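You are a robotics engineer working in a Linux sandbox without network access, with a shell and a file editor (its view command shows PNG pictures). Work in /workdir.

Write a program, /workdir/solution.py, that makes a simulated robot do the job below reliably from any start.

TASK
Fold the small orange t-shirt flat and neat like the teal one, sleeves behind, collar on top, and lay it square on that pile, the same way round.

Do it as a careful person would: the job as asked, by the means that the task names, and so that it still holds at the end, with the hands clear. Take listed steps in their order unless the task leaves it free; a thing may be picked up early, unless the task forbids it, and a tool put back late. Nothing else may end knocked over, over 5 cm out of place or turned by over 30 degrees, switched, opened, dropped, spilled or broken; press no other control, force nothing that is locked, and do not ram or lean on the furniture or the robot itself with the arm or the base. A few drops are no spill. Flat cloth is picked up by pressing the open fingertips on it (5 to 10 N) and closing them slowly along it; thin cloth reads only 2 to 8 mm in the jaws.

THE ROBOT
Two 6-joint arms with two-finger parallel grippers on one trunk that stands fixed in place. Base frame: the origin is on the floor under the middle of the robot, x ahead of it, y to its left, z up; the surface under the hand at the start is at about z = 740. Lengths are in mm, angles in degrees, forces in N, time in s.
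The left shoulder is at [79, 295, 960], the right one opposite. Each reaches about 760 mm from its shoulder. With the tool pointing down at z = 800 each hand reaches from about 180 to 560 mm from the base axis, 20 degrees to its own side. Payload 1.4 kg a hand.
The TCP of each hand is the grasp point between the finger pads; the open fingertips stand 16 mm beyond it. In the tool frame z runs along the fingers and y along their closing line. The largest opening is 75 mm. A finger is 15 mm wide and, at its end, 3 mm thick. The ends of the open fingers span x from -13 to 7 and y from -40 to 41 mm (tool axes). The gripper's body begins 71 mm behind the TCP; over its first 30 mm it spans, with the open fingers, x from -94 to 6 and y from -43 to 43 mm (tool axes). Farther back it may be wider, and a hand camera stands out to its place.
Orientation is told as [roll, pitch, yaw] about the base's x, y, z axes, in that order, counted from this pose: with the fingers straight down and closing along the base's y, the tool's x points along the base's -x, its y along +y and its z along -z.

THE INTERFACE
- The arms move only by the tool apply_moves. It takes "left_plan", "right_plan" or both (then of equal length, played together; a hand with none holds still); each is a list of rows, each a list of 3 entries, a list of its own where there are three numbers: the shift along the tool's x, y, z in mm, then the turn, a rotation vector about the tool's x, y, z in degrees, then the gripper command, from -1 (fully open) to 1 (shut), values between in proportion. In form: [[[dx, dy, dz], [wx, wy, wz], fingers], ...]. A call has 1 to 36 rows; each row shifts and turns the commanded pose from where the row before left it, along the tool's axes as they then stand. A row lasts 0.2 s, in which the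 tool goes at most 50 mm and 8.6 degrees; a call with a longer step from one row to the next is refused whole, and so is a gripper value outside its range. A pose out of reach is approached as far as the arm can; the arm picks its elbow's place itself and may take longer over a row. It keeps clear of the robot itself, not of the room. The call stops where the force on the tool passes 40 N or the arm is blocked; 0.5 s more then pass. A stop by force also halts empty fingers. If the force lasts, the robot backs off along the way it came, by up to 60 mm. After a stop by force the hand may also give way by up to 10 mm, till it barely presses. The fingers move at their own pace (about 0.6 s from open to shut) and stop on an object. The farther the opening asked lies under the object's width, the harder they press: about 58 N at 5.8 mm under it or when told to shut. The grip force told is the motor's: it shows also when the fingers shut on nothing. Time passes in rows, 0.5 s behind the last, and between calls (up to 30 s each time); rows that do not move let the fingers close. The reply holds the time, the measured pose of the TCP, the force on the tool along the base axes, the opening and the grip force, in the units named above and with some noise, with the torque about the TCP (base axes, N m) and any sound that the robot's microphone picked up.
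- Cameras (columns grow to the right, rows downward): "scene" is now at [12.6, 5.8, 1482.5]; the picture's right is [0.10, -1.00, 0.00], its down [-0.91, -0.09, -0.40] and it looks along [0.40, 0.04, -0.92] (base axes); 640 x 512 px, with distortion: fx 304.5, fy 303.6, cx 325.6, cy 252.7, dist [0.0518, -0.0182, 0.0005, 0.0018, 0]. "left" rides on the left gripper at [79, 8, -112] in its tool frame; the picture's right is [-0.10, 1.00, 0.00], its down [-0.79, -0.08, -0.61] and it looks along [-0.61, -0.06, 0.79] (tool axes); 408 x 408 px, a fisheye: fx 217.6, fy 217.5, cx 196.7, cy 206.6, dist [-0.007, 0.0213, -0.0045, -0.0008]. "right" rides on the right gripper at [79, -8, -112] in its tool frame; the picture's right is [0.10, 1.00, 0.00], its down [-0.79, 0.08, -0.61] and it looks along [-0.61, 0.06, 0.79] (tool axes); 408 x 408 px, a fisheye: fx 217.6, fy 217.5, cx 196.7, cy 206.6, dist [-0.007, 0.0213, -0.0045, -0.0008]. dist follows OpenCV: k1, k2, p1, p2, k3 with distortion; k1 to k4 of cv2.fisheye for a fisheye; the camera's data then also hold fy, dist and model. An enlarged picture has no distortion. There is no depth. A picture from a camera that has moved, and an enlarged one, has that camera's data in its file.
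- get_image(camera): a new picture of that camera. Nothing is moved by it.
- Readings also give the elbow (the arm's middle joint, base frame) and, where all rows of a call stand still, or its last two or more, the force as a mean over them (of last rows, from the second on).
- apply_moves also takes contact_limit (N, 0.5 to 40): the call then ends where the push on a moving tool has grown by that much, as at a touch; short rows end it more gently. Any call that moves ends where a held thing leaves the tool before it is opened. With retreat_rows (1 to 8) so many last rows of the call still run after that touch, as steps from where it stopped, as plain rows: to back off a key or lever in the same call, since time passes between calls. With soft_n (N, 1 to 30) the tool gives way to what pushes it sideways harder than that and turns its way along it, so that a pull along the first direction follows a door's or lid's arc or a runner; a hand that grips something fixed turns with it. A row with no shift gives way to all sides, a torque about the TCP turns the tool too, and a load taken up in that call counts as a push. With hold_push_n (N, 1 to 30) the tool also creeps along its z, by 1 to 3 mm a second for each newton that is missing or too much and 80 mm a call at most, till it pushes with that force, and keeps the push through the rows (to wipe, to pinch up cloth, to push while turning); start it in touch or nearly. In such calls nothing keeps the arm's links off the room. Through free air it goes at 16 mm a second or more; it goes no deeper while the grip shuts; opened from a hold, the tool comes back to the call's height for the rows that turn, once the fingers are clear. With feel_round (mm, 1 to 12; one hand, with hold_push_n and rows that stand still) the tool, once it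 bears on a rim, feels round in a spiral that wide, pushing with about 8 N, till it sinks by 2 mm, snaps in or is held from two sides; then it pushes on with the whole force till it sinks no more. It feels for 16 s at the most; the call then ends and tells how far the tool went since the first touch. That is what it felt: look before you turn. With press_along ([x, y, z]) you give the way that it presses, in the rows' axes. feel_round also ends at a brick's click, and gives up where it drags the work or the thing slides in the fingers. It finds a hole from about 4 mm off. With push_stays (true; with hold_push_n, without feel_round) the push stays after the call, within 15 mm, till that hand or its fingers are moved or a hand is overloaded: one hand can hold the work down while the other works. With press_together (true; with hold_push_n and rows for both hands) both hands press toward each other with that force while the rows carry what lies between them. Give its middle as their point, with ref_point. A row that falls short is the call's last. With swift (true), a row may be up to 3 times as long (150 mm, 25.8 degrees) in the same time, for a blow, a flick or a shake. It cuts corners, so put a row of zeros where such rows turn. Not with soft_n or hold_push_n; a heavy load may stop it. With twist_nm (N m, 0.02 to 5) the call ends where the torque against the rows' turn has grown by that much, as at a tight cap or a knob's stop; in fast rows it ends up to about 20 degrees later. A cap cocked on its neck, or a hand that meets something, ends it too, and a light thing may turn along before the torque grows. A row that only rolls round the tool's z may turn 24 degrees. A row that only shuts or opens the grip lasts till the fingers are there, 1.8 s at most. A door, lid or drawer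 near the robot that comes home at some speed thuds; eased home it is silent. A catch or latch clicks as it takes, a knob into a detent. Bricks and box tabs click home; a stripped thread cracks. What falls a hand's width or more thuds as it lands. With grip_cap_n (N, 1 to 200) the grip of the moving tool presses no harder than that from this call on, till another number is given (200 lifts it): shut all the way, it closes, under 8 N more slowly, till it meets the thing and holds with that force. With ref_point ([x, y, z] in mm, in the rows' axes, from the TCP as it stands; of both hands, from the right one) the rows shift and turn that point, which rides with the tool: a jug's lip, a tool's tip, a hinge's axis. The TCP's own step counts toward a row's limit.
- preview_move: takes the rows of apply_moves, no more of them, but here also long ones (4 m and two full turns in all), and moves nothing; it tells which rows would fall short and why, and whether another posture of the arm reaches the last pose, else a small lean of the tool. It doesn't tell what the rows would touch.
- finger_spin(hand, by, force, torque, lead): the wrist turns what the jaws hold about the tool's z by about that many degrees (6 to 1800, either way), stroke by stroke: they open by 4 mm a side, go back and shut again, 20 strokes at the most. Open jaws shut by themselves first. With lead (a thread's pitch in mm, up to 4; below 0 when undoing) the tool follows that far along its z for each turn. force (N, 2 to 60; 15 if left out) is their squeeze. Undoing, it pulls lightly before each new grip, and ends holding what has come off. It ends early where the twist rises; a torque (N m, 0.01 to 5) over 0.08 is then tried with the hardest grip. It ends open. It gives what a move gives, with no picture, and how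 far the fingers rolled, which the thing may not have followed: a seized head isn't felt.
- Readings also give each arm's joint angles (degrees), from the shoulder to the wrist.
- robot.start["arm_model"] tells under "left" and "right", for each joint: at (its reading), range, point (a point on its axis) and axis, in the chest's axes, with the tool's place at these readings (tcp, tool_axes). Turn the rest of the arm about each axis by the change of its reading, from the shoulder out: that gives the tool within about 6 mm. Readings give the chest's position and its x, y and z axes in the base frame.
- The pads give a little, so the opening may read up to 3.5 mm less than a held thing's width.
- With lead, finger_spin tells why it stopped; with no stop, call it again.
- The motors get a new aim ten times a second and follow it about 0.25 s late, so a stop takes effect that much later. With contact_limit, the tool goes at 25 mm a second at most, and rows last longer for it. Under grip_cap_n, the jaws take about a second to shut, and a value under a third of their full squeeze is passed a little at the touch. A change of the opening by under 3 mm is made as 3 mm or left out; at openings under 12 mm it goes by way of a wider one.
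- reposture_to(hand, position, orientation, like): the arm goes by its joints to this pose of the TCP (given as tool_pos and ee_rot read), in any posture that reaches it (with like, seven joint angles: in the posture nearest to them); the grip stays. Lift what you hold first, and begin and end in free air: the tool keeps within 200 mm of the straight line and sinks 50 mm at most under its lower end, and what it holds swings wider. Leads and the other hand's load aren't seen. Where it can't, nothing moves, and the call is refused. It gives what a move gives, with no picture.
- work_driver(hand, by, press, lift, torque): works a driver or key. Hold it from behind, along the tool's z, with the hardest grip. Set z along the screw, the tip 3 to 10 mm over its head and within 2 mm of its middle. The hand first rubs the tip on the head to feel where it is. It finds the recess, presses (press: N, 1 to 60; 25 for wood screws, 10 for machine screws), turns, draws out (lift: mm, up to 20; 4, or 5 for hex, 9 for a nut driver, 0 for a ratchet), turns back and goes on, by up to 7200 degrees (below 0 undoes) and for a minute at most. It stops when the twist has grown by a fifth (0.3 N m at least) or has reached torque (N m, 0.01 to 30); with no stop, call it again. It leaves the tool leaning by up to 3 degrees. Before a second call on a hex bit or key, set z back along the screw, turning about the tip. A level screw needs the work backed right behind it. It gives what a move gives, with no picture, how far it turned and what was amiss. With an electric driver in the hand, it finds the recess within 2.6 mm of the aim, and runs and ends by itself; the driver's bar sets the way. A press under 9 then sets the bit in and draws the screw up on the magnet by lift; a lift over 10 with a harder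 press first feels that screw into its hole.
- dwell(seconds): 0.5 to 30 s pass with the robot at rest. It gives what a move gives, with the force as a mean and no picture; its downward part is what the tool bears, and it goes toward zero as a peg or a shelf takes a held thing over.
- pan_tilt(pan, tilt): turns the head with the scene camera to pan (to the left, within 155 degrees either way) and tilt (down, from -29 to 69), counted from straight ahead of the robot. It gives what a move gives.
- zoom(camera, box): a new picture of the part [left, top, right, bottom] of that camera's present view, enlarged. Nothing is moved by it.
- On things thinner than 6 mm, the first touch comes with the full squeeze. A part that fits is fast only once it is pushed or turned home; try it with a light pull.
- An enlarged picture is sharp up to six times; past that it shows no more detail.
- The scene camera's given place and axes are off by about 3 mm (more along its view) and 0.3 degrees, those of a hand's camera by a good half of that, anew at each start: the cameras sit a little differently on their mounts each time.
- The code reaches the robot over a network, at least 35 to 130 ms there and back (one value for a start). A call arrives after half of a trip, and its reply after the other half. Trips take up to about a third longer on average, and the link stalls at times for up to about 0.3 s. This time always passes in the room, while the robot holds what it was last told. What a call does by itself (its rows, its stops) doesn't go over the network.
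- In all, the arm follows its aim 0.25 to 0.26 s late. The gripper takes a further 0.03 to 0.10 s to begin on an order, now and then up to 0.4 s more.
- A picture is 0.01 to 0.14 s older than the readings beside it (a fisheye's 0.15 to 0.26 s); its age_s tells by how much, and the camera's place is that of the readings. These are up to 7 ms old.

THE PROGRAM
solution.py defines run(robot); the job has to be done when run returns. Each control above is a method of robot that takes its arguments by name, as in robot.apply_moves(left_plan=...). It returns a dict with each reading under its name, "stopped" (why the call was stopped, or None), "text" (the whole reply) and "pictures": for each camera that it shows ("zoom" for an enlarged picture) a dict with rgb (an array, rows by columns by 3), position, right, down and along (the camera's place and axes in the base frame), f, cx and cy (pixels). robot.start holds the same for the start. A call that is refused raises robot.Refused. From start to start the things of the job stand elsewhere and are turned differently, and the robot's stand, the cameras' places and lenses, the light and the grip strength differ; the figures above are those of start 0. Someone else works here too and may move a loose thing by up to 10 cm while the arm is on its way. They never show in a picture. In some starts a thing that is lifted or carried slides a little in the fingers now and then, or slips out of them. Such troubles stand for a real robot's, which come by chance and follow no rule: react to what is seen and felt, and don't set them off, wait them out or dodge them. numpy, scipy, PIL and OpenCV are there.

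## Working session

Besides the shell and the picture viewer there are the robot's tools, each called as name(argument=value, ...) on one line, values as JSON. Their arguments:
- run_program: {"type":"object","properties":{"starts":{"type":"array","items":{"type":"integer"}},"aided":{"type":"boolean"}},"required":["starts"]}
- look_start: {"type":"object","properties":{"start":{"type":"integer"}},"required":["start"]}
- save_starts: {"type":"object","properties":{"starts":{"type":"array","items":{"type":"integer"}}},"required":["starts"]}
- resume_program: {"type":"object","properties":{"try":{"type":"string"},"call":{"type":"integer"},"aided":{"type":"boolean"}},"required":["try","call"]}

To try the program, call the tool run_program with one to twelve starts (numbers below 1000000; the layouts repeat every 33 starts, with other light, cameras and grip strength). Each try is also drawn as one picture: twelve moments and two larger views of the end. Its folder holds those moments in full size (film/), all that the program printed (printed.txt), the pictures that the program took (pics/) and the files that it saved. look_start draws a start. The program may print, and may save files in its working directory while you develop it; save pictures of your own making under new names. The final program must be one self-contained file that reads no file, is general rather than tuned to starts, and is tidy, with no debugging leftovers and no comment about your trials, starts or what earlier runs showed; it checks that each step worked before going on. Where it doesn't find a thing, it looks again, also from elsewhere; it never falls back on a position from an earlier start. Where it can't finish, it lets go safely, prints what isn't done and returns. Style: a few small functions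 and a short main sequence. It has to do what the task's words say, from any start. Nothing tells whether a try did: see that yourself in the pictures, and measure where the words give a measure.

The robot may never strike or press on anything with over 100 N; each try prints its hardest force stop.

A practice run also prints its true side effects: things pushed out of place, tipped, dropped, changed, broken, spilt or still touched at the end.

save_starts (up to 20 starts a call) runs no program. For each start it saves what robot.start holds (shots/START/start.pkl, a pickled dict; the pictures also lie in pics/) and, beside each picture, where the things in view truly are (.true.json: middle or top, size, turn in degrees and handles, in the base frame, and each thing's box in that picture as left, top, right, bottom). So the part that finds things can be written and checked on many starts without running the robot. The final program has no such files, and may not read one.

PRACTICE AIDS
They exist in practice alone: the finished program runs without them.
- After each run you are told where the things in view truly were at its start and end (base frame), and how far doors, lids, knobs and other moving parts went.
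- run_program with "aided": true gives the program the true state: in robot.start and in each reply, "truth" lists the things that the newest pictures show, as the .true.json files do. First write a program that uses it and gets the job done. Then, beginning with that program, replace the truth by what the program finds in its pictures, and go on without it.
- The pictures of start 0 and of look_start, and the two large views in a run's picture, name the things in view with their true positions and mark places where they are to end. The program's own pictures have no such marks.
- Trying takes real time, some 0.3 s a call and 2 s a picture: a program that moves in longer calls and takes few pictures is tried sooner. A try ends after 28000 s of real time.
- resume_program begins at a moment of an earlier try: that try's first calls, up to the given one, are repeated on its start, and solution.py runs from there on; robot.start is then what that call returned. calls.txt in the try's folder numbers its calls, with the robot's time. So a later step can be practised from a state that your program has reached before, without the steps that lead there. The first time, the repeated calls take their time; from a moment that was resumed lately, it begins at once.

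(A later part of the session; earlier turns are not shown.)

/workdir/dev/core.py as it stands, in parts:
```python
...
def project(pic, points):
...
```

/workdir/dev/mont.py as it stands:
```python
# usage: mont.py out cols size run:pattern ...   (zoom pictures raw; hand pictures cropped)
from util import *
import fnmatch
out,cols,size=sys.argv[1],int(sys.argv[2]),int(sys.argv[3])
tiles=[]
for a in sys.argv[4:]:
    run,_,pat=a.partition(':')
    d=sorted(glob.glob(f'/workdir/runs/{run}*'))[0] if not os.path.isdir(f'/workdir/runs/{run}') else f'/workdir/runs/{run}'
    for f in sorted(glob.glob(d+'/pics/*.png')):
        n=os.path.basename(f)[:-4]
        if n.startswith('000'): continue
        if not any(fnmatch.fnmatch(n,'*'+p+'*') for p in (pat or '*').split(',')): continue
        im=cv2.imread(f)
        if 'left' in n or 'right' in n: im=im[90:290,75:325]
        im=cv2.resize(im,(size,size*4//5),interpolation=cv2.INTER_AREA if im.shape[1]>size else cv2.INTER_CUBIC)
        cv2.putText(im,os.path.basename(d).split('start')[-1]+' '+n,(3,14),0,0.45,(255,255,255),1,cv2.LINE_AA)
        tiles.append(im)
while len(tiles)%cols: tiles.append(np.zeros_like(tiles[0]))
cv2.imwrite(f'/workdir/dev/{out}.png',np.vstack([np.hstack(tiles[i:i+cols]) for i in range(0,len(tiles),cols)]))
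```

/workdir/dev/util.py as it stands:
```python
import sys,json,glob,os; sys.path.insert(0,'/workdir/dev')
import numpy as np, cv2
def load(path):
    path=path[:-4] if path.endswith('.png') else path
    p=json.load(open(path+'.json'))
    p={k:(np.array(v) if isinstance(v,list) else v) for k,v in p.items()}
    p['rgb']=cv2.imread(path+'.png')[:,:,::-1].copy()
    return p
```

```bash
cd /workdir && for s in 0 1 7 9 15 17; do echo "== $s"; cat runs/008_start$s/log.txt; done; python3 dev/mont.py a 8 240 008_start0:zoom,left,right 008_start1:zoom,left,right; ls runs/008_start0/pics | grep png
```

```text
== 0
{'opening': 22, 'inset': 4, 'slack': 5, 'half': 91, 'hem_opening': 26, 'hook': 10, 'line': 216}
gap 1.0852027469380878
start frame [671.  41.] 172.4 v+ [165. 166.] v- [-165. -166.] ext [  -1. -259.] [449. 259.]
gap 4.17224309591263
turned frame [ 514. -188.] 94.6 v+ [165. 164.] v- [-165. -163.] ext [   1. -245.] [446. 251.]
offsets {'right': array([5., 7., 0.]), 'left': array([4., 2., 0.])}
pressed t=28/57 | l [264 127 742] e[-1 -3 12] F[-2  0 11] w22.0 | r [ 369 -179  743] e[ 4  1 13] F[-2 -1  8] w21.8
shut t=34/93 | l [264 127 742] e[-1 -3 12] F[-2  0 11] w0.0 | r [ 375 -178  743] e[10  2 13] F[0 0 9] w0.0
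near frame [ 443. -190.] 91.3 v+ [ 94. 115.] v- [-229. -217.] ext [  -7. -299.] [446. 198.]
slid frame [ 389. -192.] 91.7 v+ [125.  97.] v- [-174. -172.] ext [  -1. -261.] [447. 177.]
  !! margin left [615. 149. 760.] 547.0 [ 84.  14.  82.   0. 103.]
  !! off right [ 546. -172.  760.] [ 3. -1. 47.]
  !! off left [615. 149. 760.] [-9.  1. 35.]
offsets {'right': array([10.,  1.,  0.]), 'left': array([-17.,  -9.,   0.])}
  !! margin left [607. 139. 760.] 541.0 [ 84.  14.  82.   0. 104.]
  !! off right [ 553. -170.  760.] [ 1. -1. 44.]
  !! off left [607. 139. 760.] [-1. -1. 43.]
  !! margin left [607. 139. 738.] 539.0 [ 86.  14.  80.   0. 104.]
  !! off right [ 553. -170.  738.] [ 3. -1. 48.]
  !! off left [607. 139. 738.] [ 0. -1. 50.]
pressed t=61/157 | l [607 138 788] e[ 0 -1 50] F[-3  0  0] w22.0 | r [ 556 -171  786] e[ 3 -1 48] F[ 0 -1  0] w22.5
  !! margin left [607. 139. 738.] 539.0 [ 86.  14.  80.   0. 104.]
  !! off right [ 553. -170.  738.] [ 1. -2. 42.]
  !! off left [607. 139. 738.] [ 1. -1. 48.]
shut t=63/160 | l [608 138 786] e[ 1 -1 48] F[-4  0 -1] w0.0 | r [ 554 -172  780] e[ 1 -2 42] F[-2 -1  0] w0.0
  !! margin left [607. 139. 738.] 539.0 [ 86.  14.  80.   0. 104.]
  !! off right [ 553. -170.  738.] [ 0. -1. 43.]
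  !! off left [607. 139. 738.] [ 1. -1. 46.]
  !! off left [607. 139. 840.] [-12.   3.  38.]
  !! off right [ 553. -170.  840.] [35.  5. 43.]
  !! off left [270. 440. 980.] [-25.   8. -17.]
  !! off right [ 130. -600.  980.] [29. 29. 31.]
strip frame [ 431. -190.] 89.1 v+ [169. 149.] v- [-129. -118.] ext [  -2. -201.] [444. 235.]
  !! off left [ 542. -173.  763.] [-4.  2. 48.]
  !! off right [ 280. -174.  763.] [41. 25. 32.]
offsets {'left': array([3., 9., 0.]), 'right': array([11.,  1.,  0.])}
  !! off left [ 549. -167.  763.] [-4. -2. 54.]
  !! off right [ 251. -197.  763.] [37. 24. 27.]
  !! off left [ 549. -167.  738.] [-0. -2. 57.]
  !! off right [ 251. -197.  738.] [39. 25. 31.]
pressed t=76/175 | l [ 549 -169  795] e[ 0 -2 57] F[-4  3  2] w26.0 | r [ 290 -173  769] e[39 25 31] F[0 0 1] w26.0
  !! off left [ 549. -167.  738.] [ 1. -3. 58.]
  !! off right [ 251. -197.  738.] [37. 25. 29.]
shut t=79/185 | l [ 550 -170  796] e[ 1 -3 58] F[-3  2  1] w0.0 | r [ 288 -173  767] e[37 25 29] F[-1  0  1] w0.5
  !! off left [ 549. -167.  738.] [ 1. -3. 58.]
  !! off right [ 251. -197.  738.] [38. 25. 29.]
  !! off left [ 549. -167.  840.] [-12.   3.  44.]
  !! off right [ 251. -197.  840.] [35. 23. 24.]
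  !! off left [270. 440. 980.] [-27.   4. -15.]
  !! off right [ 130. -600.  980.] [29. 29. 31.]
pack frame [ 468. -348.] 91.8 v+ [194. 174.] v- [-92. -91.] ext [ 160. -178.] [602. 254.]
== 1
{'opening': 18, 'inset': 4, 'slack': 5, 'half': 91, 'hem_opening': 20, 'hook': 10, 'line': 216}
gap 1.552531008745542
start frame [661.  48.] -173.8 v+ [164. 165.] v- [-165. -165.] ext [   1. -257.] [448. 258.]
gap 3.288488325760508
turned frame [ 493. -192.] 90.2 v+ [162. 165.] v- [-165. -162.] ext [   1. -254.] [446. 255.]
offsets {'right': array([ 6., -1.,  0.]), 'left': array([ 2., -5.,  0.])}
pressed t=29/61 | l [261 131 742] e[ 1 -2 12] F[-2  1 12] w18.0 | r [ 348 -178  742] e[ 1  2 13] F[-3  0  9] w17.7
shut t=35/103 | l [263 132 742] e[ 2 -1 12] F[-1  0 12] w0.0 | r [ 353 -178  742] e[ 6  2 13] F[-1  2  8] w0.3
near frame [ 440. -188.] 90.0 v+ [110. 117.] v- [-214. -210.] ext [  -3. -300.] [443. 203.]
slid frame [ 353. -187.] 89.5 v+ [100.  92.] v- [-203. -189.] ext [  -2. -274.] [444. 170.]
  !! margin left [607. 146. 760.] 541.0 [ 84.  14.  82.   0. 101.]
  !! off right [ 543. -172.  760.] [ 3.  0. 45.]
  !! off left [607. 146. 760.] [ 5. -0. 54.]
offsets {'right': array([6., 2., 0.]), 'left': array([18.,  0.,  0.])}
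  !! margin left [620. 146. 760.] 554.0 [ 84.  14.  82.   0. 101.]
  !! off right [ 546. -170.  760.] [-1. -0. 42.]
  !! off left [620. 146. 760.] [-12.   1.  55.]
  !! margin left [620. 146. 738.] 552.0 [ 86.  14.  80.   0. 101.]
  !! off right [ 546. -170.  738.] [ 2.  0. 47.]
  !! off left [620. 146. 738.] [-12.   0.  49.]
pressed t=61/157 | l [608 146 787] e[-12   0  49] F[3 0 0] w18.0 | r [ 548 -170  785] e[ 2  0 47] F[1 0 1] w18.3
  !! margin left [620. 146. 738.] 552.0 [ 86.  14.  80.   0. 101.]
  !! off right [ 546. -170.  738.] [ 0. -0. 44.]
  !! off left [620. 146. 738.] [-12.   1.  45.]
shut t=63/160 | l [608 147 783] e[-12   1  45] F[1 0 0] w0.0 | r [ 546 -170  782] e[ 0  0 44] F[ 0 -1  0] w0.0
  !! margin left [620. 146. 738.] 552.0 [ 86.  14.  80.   0. 101.]
  !! off right [ 546. -170.  738.] [ 0. -0. 44.]
  !! off left [620. 146. 738.] [-9.  0. 52.]
  !! off left [620. 146. 840.] [-19.   2.  46.]
  !! off right [ 546. -170.  840.] [-1. -1. 33.]
  !! off left [270. 440. 980.] [-33.   6.  -8.]
  !! off right [ 130. -600.  980.] [30. 29. 32.]
strip frame [ 403. -190.] 88.5 v+ [152. 148.] v- [-150. -133.] ext [  -0. -215.] [444. 227.]
  !! off left [ 539. -175.  763.] [-16.   3.  52.]
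  !! off right [ 267. -172.  763.] [43. 24. 31.]
offsets {'left': array([ 17., -30.,   0.]), 'right': array([10., -6.,  0.])}
  !! margin left [ 573. -208.  763.] 546.0 [ 95.  14.  15. -52. -28.]
  !! off left [ 573. -208.  763.] [-10.  -0.  71.]
  !! off right [ 234. -202.  763.] [42. 26. 28.]
  !! margin left [ 573. -208.  738.] 549.0 [ 98.  14.  12. -52. -28.]
  !! off left [ 573. -208.  738.] [-12.   1.  74.]
  !! off right [ 234. -202.  738.] [41. 24. 29.]
pressed t=77/174 | l [ 560 -207  812] e[-12   1  74] F[-1  1  1] w21.1 | r [ 275 -178  767] e[41 24 29] F[-1  0  0] w21.1
  !! margin left [ 573. -208.  738.] 549.0 [ 98.  14.  12. -52. -28.]
  !! off left [ 573. -208.  738.] [-14.   1.  70.]
  !! off right [ 234. -202.  738.] [40. 24. 29.]
shut t=79/177 | l [ 559 -207  808] e[-14   1  70] F[-1  0  1] w0.0 | r [ 274 -177  767] e[40 24 29] F[-1  0  1] w0.0
  !! margin left [ 573. -208.  738.] 549.0 [ 98.  14.  12. -52. -28.]
  !! off left [ 573. -208.  738.] [-14.   1.  69.]
  !! off right [ 234. -202.  738.] [40. 24. 29.]
  !! off left [ 573. -208.  840.] [-26.   5.  56.]
  !! off right [ 234. -202.  840.] [37. 23. 25.]
  !! off left [270. 440. 980.] [-39.   5.   2.]
  !! off right [ 130. -600.  980.] [30. 29. 30.]
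pack frame [ 461. -338.] 92.2 v+ [199. 187.] v- [-90. -97.] ext [ 152. -179.] [593. 259.]
== 7
{'opening': 26, 'inset': 4, 'slack': 5, 'half': 91, 'hem_opening': 34, 'hook': 10, 'line': 216}
gap 0.9744913605070066
start frame [665.  -8.] 177.5 v+ [166. 166.] v- [-165. -165.] ext [  -1. -259.] [450. 258.]
gap 2.112303913361538
turned frame [ 507. -186.] 91.9 v+ [165. 166.] v- [-166. -164.] ext [   0. -257.] [447. 257.]
offsets {'right': array([-2.,  4.,  0.]), 'left': array([-10.,  -7.,   0.])}
pressed t=28/59 | l [256 127 742] e[ 2 -3 12] F[-2  0 11] w26.0 | r [ 358 -173  744] e[ 4  2 13] F[-2  0  9] w25.8
shut t=34/93 | l [256 128 742] e[ 3 -2 12] F[-1  1 11] w0.6 | r [ 364 -173  744] e[10  2 13] F[0 0 9] w1.7
near frame [ 448. -186.] 90.2 v+ [107. 120.] v- [-216. -209.] ext [  -5. -299.] [448. 206.]
slid frame [ 359. -184.] 89.6 v+ [103.  95.] v- [-192. -184.] ext [  -3. -271.] [446. 169.]
  !! margin left [606. 146. 760.] 540.0 [ 84.  14.  82.   0. 101.]
  !! off right [ 533. -170.  760.] [ 1.  1. 43.]
  !! off left [606. 146. 760.] [ 4. -2. 52.]
offsets {'right': array([0., 3., 0.]), 'left': array([22.,  0.,  0.])}
  !! margin left [624. 148. 760.] 558.0 [ 84.  14.  82.   0. 100.]
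  !! off right [ 532. -168.  760.] [ 1.  0. 43.]
  !! off left [624. 148. 760.] [-18.  -3.  49.]
  !! margin left [624. 148. 738.] 556.0 [ 86.  14.  80.   0. 100.]
  !! off right [ 532. -168.  738.] [ 2.  0. 46.]
  !! off left [624. 148. 738.] [-19.  -3.  44.]
pressed t=65/177 | l [606 145 782] e[-19  -3  44] F[ 3 -1  0] w26.0 | r [ 534 -168  784] e[ 2  0 46] F[1 1 1] w26.0
  !! margin left [624. 148. 738.] 556.0 [ 86.  14.  80.   0. 100.]
  !! off right [ 532. -168.  738.] [ 1. -1. 41.]
  !! off left [624. 148. 738.] [-22.  -2.  35.]
shut t=68/180 | l [602 146 773] e[-22  -2  35] F[0 0 0] w0.0 | r [ 533 -169  779] e[ 1 -1 41] F[1 0 1] w0.0
  !! margin left [624. 148. 738.] 556.0 [ 86.  14.  80.   0. 100.]
  !! off right [ 532. -168.  738.] [-0. -1. 42.]
  !! off left [624. 148. 738.] [-16.  -3.  47.]
  !! off left [624. 148. 840.] [-27.  -1.  43.]
  !! off right [ 532. -168.  840.] [35. 12. 43.]
  !! off left [270. 440. 980.] [-39.   5.  -7.]
  !! off right [ 130. -600.  980.] [21. 22. 31.]
strip frame [ 408. -187.] 88.1 v+ [154. 150.] v- [-141. -128.] ext [  -0. -211.] [446. 227.]
  !! off left [ 527. -173.  763.] [-22.  -0.  45.]
  !! off right [ 278. -167.  763.] [-40.  40.  31.]
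offsets {'left': array([ -1., -30.,   0.]), 'right': array([-4.,  5.,  0.])}
  !! margin left [ 549. -203.  763.] 534.0 [ 93.  14.  24. -48. -33.]
  !! off left [ 549. -203.  763.] [-18.  -1.  53.]
  !! off right [ 313. -202.  763.] [-39.  44.  29.]
  !! margin left [ 549. -203.  738.] 536.0 [ 96.  14.  21. -48. -33.]
  !! off left [ 549. -203.  738.] [-17.  -2.  53.]
  !! off right [ 313. -202.  738.] [-36.  45.  31.]
pressed t=83/194 | l [ 532 -204  791] e[-17  -2  53] F[1 0 0] w34.0 | r [ 278 -157  769] e[-36  45  31] F[ 0 -1  1] w34.0
  !! margin left [ 549. -203.  738.] 536.0 [ 96.  14.  21. -48. -33.]
  !! off left [ 549. -203.  738.] [-17.  -3.  51.]
  !! off right [ 313. -202.  738.] [-37.  45.  29.]
shut t=86/197 | l [ 532 -205  789] e[-17  -3  51] F[-1  1  0] w0.0 | r [ 276 -157  767] e[-37  45  29] F[-1  0  1] w0.0
  !! margin left [ 549. -203.  738.] 536.0 [ 96.  14.  21. -48. -33.]
  !! off left [ 549. -203.  738.] [-17.  -3.  52.]
  !! off right [ 313. -202.  738.] [-37.  44.  29.]
  !! off left [ 549. -203.  840.] [-28.   2.  36.]
  !! off right [ 313. -202.  840.] [-41.  43.  24.]
  !! off left [270. 440. 980.] [-40.   3.  -7.]
  !! off right [ 130. -600.  980.] [23. 25. 31.]
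pack frame [ 449. -312.] 90.2 v+ [183. 204.] v- [ -80. -119.] ext [ 126. -177.] [569. 258.]
== 9
{'opening': 22, 'inset': 2, 'slack': 5, 'half': 91, 'hem_opening': 26, 'hook': 10, 'line': 216}
gap 1.5402773384886266
start frame [676.  55.] 164.9 v+ [164. 166.] v- [-165. -164.] ext [  -1. -257.] [449. 258.]
gap 4.532564009768922
turned frame [ 502. -136.] 93.1 v+ [163. 164.] v- [-165. -162.] ext [   2. -250.] [445. 253.]
offsets {'right': array([-1., -4.,  0.]), 'left': array([ 0., -5.,  0.])}
pressed t=28/55 | l [253 177 741] e[ 1 -1 11] F[-2  1 14] w22.1 | r [ 351 -131  740] e[ 4  3 13] F[-2  0  7] w21.9
shut t=34/92 | l [253 179 741] e[ 1  1 11] F[-2  0 13] w0.0 | r [ 356 -131  741] e[ 9  2 13] F[0 1 6] w2.4
near frame [ 440. -136.] 91.2 v+ [102. 115.] v- [-222. -212.] ext [  -5. -300.] [443. 202.]
slid frame [ 363. -136.] 89.1 v+ [104.  93.] v- [-193. -178.] ext [  -3. -263.] [443. 170.]
  !! margin left [609. 195. 760.] 536.0 [84. 14. 82.  0. 95.]
  !! off left [609. 195. 760.] [ 4.  1. 43.]
offsets {'right': array([10.,  0.,  0.]), 'left': array([25.,  6.,  0.])}
  !! margin left [630. 200. 760.] 556.0 [84. 14. 82.  0. 95.]
  !! off left [630. 200. 760.] [-21.  -3.  34.]
  !! margin left [630. 200. 738.] 554.0 [86. 14. 80.  0. 95.]
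  !! off left [630. 200. 738.] [-17.  -3.  39.]
  !! margin left [630. 200. 738.] 554.0 [86. 14. 80.  0. 95.]
  !! off left [630. 200. 738.] [-18.  -3.  37.]
  !! margin left [630. 200. 738.] 554.0 [86. 14. 80.  0. 95.]
  !! off left [630. 200. 738.] [-18.  -3.  37.]
pressed t=62/155 | l [612 197 775] e[-18  -3  37] F[1 0 1] w22.1 | r [ 555 -120  743] e[ 4  2 19] F[-4 -1  5] w22.1
  !! margin left [630. 200. 738.] 554.0 [86. 14. 80.  0. 95.]
  !! off left [630. 200. 738.] [-19.  -3.  29.]
shut t=64/168 | l [610 197 767] e[-19  -3  29] F[ 1  0 -1] w0.0 | r [ 556 -118  743] e[ 5  4 19] F[-2 -1  5] w0.0
  !! margin left [630. 200. 738.] 554.0 [86. 14. 80.  0. 95.]
  !! off left [630. 200. 738.] [-23.  -3.  23.]
  !! off left [630. 200. 840.] [-26.  -3.  30.]
  !! off left [270. 440. 980.] [-36.  -1.  -7.]
strip frame [ 412. -139.] 88.4 v+ [155. 146.] v- [-147. -128.] ext [  -1. -208.] [443. 225.]
  !! off left [ 545. -125.  763.] [-19.   1.  32.]
offsets {'left': array([ 12., -30.,   0.]), 'right': array([ -2., -12.,   0.])}
  !! margin left [ 576. -156.  763.] 542.0 [ 91.  14.  34. -49. -41.]
  !! off left [ 576. -156.  763.] [-17.  -1.  40.]
  !! margin left [ 576. -156.  738.] 543.0 [ 94.  14.  31. -49. -41.]
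  !! off left [ 576. -156.  738.] [-14.  -3.  41.]
  !! margin left [ 576. -156.  738.] 543.0 [ 94.  14.  31. -49. -41.]
  !! off left [ 576. -156.  738.] [-15.  -3.  41.]
pressed t=78/194 | l [ 562 -159  779] e[-15  -3  41] F[-2  1  0] w25.9 | r [ 269 -132  744] e[ 2  1 12] F[-2 -7 25] w26.2
  !! margin left [ 576. -156.  738.] 543.0 [ 94.  14.  31. -49. -41.]
  !! off left [ 576. -156.  738.] [-17.  -2.  35.]
shut t=80/201 | l [ 559 -158  773] e[-17  -2  35] F[-2  1  0] w0.6 | r [ 261 -133  743] e[-6  1 11] F[-4 -6 23] w0.0
  !! margin left [ 576. -156.  738.] 543.0 [ 94.  14.  31. -49. -41.]
  !! off left [ 576. -156.  738.] [-18.  -1.  29.]
  !! off left [ 576. -156.  840.] [-25.   1.  22.]
  !! off left [270. 440. 980.] [-40.  -3.  -6.]
pack frame [ 469. -278.] 92.8 v+ [198. 177.] v- [ -84. -109.] ext [ 141. -178.] [583. 250.]
== 15
{'opening': 22, 'inset': 4, 'slack': 5, 'half': 91, 'hem_opening': 26, 'hook': 10, 'line': 216}
gap 1.2365814359770457
start frame [739. 179.] -168.3 v+ [165. 166.] v- [-165. -166.] ext [  -0. -259.] [449. 259.]
gap 4.484976442323282
turned frame [ 500. -177.] 91.7 v+ [159. 167.] v- [-169. -161.] ext [   2. -253.] [446. 257.]
offsets {'right': array([ 8., -5.,  0.]), 'left': array([ 3., -8.,  0.])}
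pressed t=29/61 | l [261 140 741] e[ 3 -4 12] F[-2  1 11] w22.1 | r [ 364 -170  743] e[ 2  3 14] F[-2  1  9] w22.0
shut t=31/77 | l [262 141 741] e[ 3 -2 12] F[-1  0 13] w0.0 | r [ 368 -171  742] e[ 7  2 14] F[-1  0  8] w0.0
near frame [ 439. -174.] 90.8 v+ [104. 116.] v- [-223. -212.] ext [  -5. -301.] [445. 204.]
slid frame [ 352. -180.] 91.2 v+ [ 94. 100.] v- [-205. -200.] ext [  -4. -289.] [443. 149.]
  !! margin left [609. 158. 760.] 540.0 [ 84.  14.  82.   0. 101.]
  !! off right [ 541. -161.  760.] [ 2.  0. 49.]
  !! off left [609. 158. 760.] [ 7. -1. 54.]
offsets {'right': array([ 6., -4.,  0.]), 'left': array([30.,  3.,  0.])}
  !! margin left [632. 162. 760.] 562.0 [ 84.  14.  82.   0. 101.]
  !! off right [ 544. -165.  760.] [-1.  2. 45.]
  !! off left [632. 162. 760.] [-20.  -5.  51.]
  !! margin left [632. 162. 738.] 560.0 [ 86.  14.  80.   0. 101.]
  !! off right [ 544. -165.  738.] [ 3.  1. 50.]
  !! off left [632. 162. 738.] [-24.  -3.  35.]
pressed t=58/140 | l [609 160 773] e[-24  -3  35] F[ 4 -1 -1] w22.0 | r [ 547 -164  788] e[ 3  1 50] F[0 0 1] w22.0
  !! margin left [632. 162. 738.] 560.0 [ 86.  14.  80.   0. 101.]
  !! off right [ 544. -165.  738.] [ 1.  0. 48.]
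  !! off left [632. 162. 738.] [-22.  -3.  40.]
shut t=60/144 | l [610 159 778] e[-22  -3  40] F[-1  0  0] w0.0 | r [ 546 -165  786] e[ 1  0 48] F[-2  0  0] w0.0
  !! margin left [632. 162. 738.] 560.0 [ 86.  14.  80.   0. 101.]
  !! off right [ 544. -165.  738.] [ 2. -0. 47.]
  !! off left [632. 162. 738.] [-18.  -4.  49.]
  !! off left [632. 162. 840.] [-34.   2.  35.]
  !! off right [ 544. -165.  840.] [-2. -0. 33.]
  !! off left [270. 440. 980.] [-45.   5. -11.]
  !! off right [ 130. -600.  980.] [30. 31. 31.]
strip frame [ 403. -182.] 90.0 v+ [147. 157.] v- [-151. -141.] ext [   1. -227.] [445. 208.]
  !! off left [ 537. -161.  763.] [-23.   2.  45.]
  !! off right [ 275. -168.  763.] [41. 28. 30.]
offsets {'left': array([ 18., -30.,   0.]), 'right': array([ 11., -11.,   0.])}
  !! margin left [ 578. -193.  763.] 553.0 [ 92.  14.  27. -47. -35.]
  !! off left [ 578. -193.  763.] [-17.  -0.  62.]
  !! off right [ 245. -206.  763.] [40. 28. 27.]
  !! margin left [ 578. -193.  738.] 555.0 [ 95.  14.  25. -47. -35.]
  !! off left [ 578. -193.  738.] [-20.   2.  53.]
  !! off right [ 245. -206.  738.] [40. 27. 31.]
pressed t=75/162 | l [ 557 -192  791] e[-20   2  53] F[-1  1  0] w25.9 | r [ 285 -179  769] e[40 27 31] F[0 1 1] w25.9
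  !! margin left [ 578. -193.  738.] 555.0 [ 95.  14.  25. -47. -35.]
  !! off left [ 578. -193.  738.] [-18.  -1.  59.]
  !! off right [ 245. -206.  738.] [38. 27. 30.]
shut t=77/166 | l [ 560 -194  797] e[-18  -1  59] F[ 0 -1  0] w0.0 | r [ 283 -179  768] e[38 27 30] F[ 0 -1  0] w0.0
  !! margin left [ 578. -193.  738.] 555.0 [ 95.  14.  25. -47. -35.]
  !! off left [ 578. -193.  738.] [-22.   2.  44.]
  !! off right [ 245. -206.  738.] [38. 28. 30.]
  !! off left [ 578. -193.  840.] [-30.   3.  31.]
  !! off right [ 245. -206.  840.] [37. 27. 25.]
  !! off left [270. 440. 980.] [-49.   4.  -9.]
  !! off right [ 130. -600.  980.] [30. 34. 27.]
pack frame [ 464. -337.] 92.3 v+ [204. 204.] v- [-92. -91.] ext [ 159. -181.] [602. 252.]
== 17
{'opening': 22, 'inset': 6, 'slack': 5, 'half': 91, 'hem_opening': 26, 'hook': 10, 'line': 216}
gap 1.3478254523965492
start frame [633. -22.] -172.6 v+ [165. 165.] v- [-165. -166.] ext [  -0. -258.] [449. 258.]
gap 3.6720161263847957
turned frame [ 501. -203.] 88.7 v+ [163. 165.] v- [-166. -163.] ext [   4. -254.] [444. 255.]
gap 4.452191171711661
turned frame [ 479. -195.] 89.2 v+ [160. 163.] v- [-160. -162.] ext [   3. -254.] [445. 253.]
offsets {'right': array([ 1., 12.,  0.]), 'left': array([-2., 10.,  0.])}
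pressed t=40/83 | l [254 151 741] e[ 4 -3 12] F[-3 -1 16] w22.1 | r [ 338 -164  742] e[ 4  1 13] F[-1  0  9] w21.9
shut t=46/117 | l [254 152 741] e[ 4 -2 11] F[-2 -2 15] w0.0 | r [ 341 -164  742] e[ 7  1 13] F[-1  0  9] w2.0
near frame [ 429. -191.] 87.8 v+ [116. 125.] v- [-208. -202.] ext [  -3. -292.] [445. 212.]
  !! off left [440. 140. 729.] [22. -4. 13.]
slid frame [ 365. -193.] 90.6 v+ [111.  88.] v- [-170. -167.] ext [  -2. -257.] [447. 158.]
  !! margin left [593. 140. 760.] 528.0 [ 84.  14.  82.   0. 103.]
offsets {'right': array([6., 9., 0.]), 'left': array([-23.,  -2.,   0.])}
  !! margin left [576. 137. 760.] 512.0 [ 77.  28.  75.   0. 104.]
  !! off left [576. 137. 760.] [ 5. -1. 32.]
  !! off left [576. 137. 738.] [-5.  0. 26.]
  !! off left [576. 137. 738.] [-4.  0. 27.]
pressed t=74/176 | l [572 138 765] e[-4  0 27] F[-3  0  1] w22.0 | r [ 525 -164  743] e[ 6  1 15] F[0 0 5] w21.9
  !! off left [576. 137. 738.] [ 0. -0. 29.]
shut t=76/189 | l [576 137 767] e[ 0  0 29] F[-2  0  1] w0.0 | r [ 525 -165  743] e[ 6  0 16] F[1 0 6] w1.5
  !! off left [576. 137. 738.] [ 0. -0. 29.]
strip frame [ 448. -191.] 91.7 v+ [193. 169.] v- [-90. -96.] ext [  -3. -188.] [443. 235.]
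  !! off left [ 518. -175.  763.] [-5.  3. 28.]
offsets {'left': array([-4., 13.,  0.]), 'right': array([2., 7., 0.])}
  !! off left [ 518. -165.  738.] [-3. -2. 34.]
  !! off left [ 518. -165.  738.] [-3. -2. 34.]
pressed t=91/217 | l [ 515 -168  772] e[-3 -2 34] F[-1  1 -1] w26.0 | r [ 318 -170  747] e[ 5  1 13] F[-3 -3 13] w25.2
  !! off left [ 518. -165.  738.] [-3. -3. 33.]
shut t=93/226 | l [ 516 -168  771] e[-3 -3 33] F[-2  1  0] w0.0 | r [ 328 -169  747] e[14  2 13] F[ 0 -2 12] w0.0
  !! off left [ 518. -165.  738.] [-3. -3. 33.]
pack frame [ 440. -332.] 89.8 v+ [181. 171.] v- [ -85. -108.] ext [ 139. -179.] [581. 240.]
000_left.png
000_right.png
000_scene.png
003_scene.png
004_zoom.png
005_scene.png
006_zoom.png
015_scene.png
016_zoom.png
019_right.png
020_left.png
024_right.png
025_left.png
032_scene.png
033_zoom.png
043_scene.png
044_zoom.png
046_right.png
047_left.png
051_right.png
052_left.png
058_scene.png
059_zoom.png
062_left.png
063_right.png
066_left.png
067_right.png
074_scene.png
075_zoom.png
```

View /workdir/runs/008_start0/film.png

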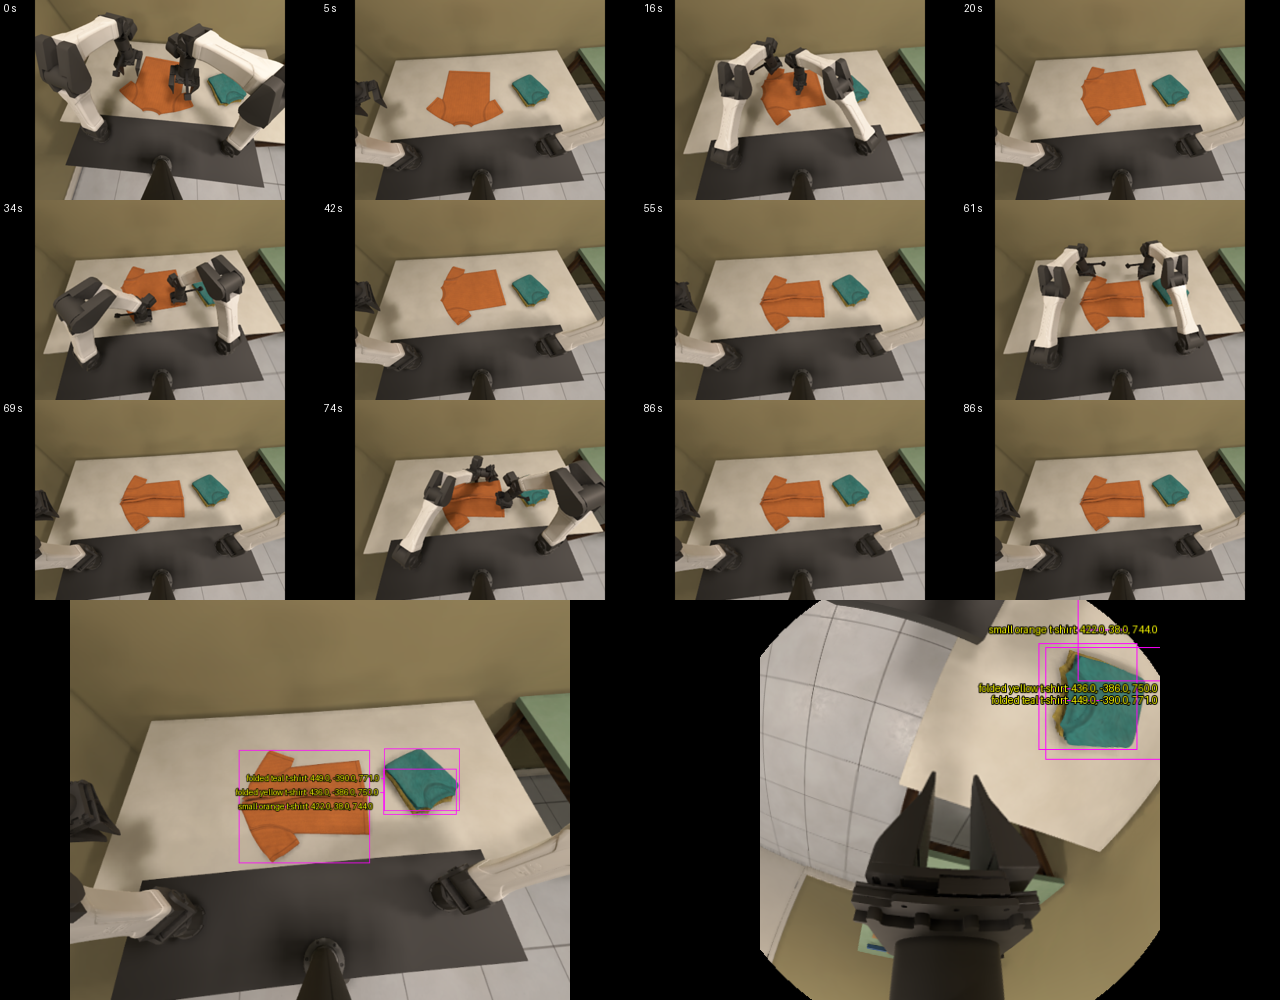

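```bash
cd /workdir && python3 dev/mont.py a 4 400 008_start0:019,020,024,025 008_start1:019,020,024,025 008_start7:019,020,024,025 008_start9:019,020,024,025,021,022,026; sed -n 15,40p runs/008_start0/calls.txt | cut -c1-220
```

```text
15 24.9 s apply_moves
16 25.0 s get_image
17 25.1 s get_image
18 25.9 s apply_moves
19 26.8 s apply_moves
20 27.6 s apply_moves
21 27.7 s get_image
22 27.8 s get_image
23 33.7 s apply_moves
24 35.6 s apply_moves
25 37.0 s apply_moves
26 41.6 s apply_moves
27 41.6 s get_image
28 41.7 s zoom
29 45.8 s apply_moves
30 47.1 s apply_moves
31 47.9 s apply_moves
32 48.7 s apply_moves
33 50.4 s apply_moves
34 51.8 s apply_moves
35 55.0 s apply_moves
36 55.0 s get_image
37 55.1 s zoom
38 58.9 s apply_moves
39 59.0 s get_image
40 59.0 s get_image
```

View /workdir/dev/a.png

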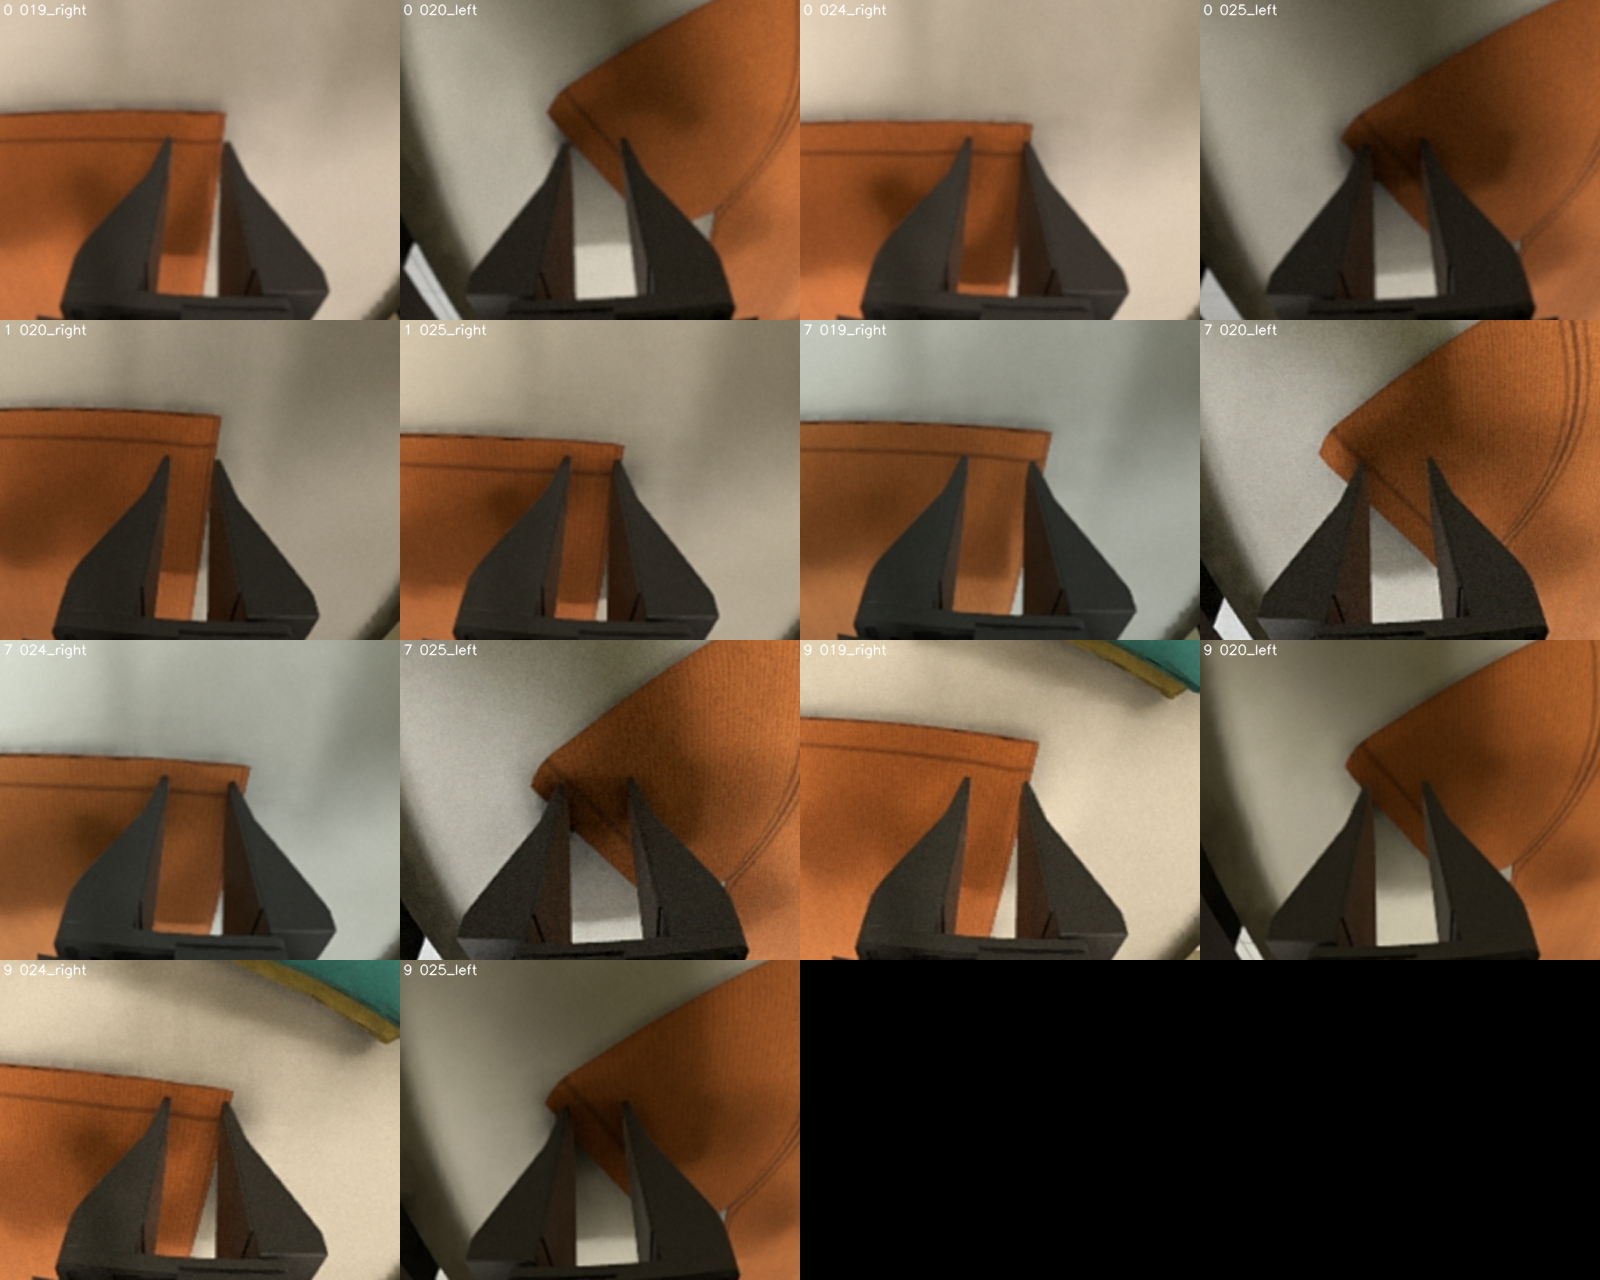

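```bash
cd /workdir/dev && cat > t2.py <<'EOF'
from util import *
from core import *
tiles=[]
for run,n in (('008_start0','024_right'),('008_start0','025_left'),('008_start7','024_right'),('008_start7','025_left')):
    p=load(f'/workdir/runs/{run}/pics/{n}')
    hand=n.split('_')[1]
    sg=1 if hand=='left' else -1
    # camera axes in tool frame
    C=np.array([[-0.10*sg,1,0],[-0.79,-0.08*sg,-0.61],[-0.61,-0.06*sg,0.79]]).T
    W=np.array([p['right'],p['down'],p['along']]).T
    u,s,vt=np.linalg.svd(C); C=u@vt
    R=W@C.T
    tcp=p['position']-R@np.array([79,8*sg,-112])
    op=22 if 'start0' in run else 26
    im=cv2.resize(p['rgb'][130:250,140:260],None,fx=4,fy=4,interpolation=cv2.INTER_CUBIC)
    for y in (-op/2,op/2):
        for x,c in ((-13,(255,0,0)),(-3,(0,255,0)),(7,(0,0,255))):
            uv=project(p,tcp+R@np.array([x,y,16.]))
            cv2.circle(im,(int((uv[0]-140+.5)*4),int((uv[1]-130+.5)*4)),3,c,-1)
    tiles.append(im)
cv2.imwrite('a.png',np.hstack(tiles)[:,:,::-1])
EOF
python3 t2.py; grep -h "w[0-9]" ../runs/007_start*/log.txt | head -40 | cut -c1-150
```

```text
(no output)
```

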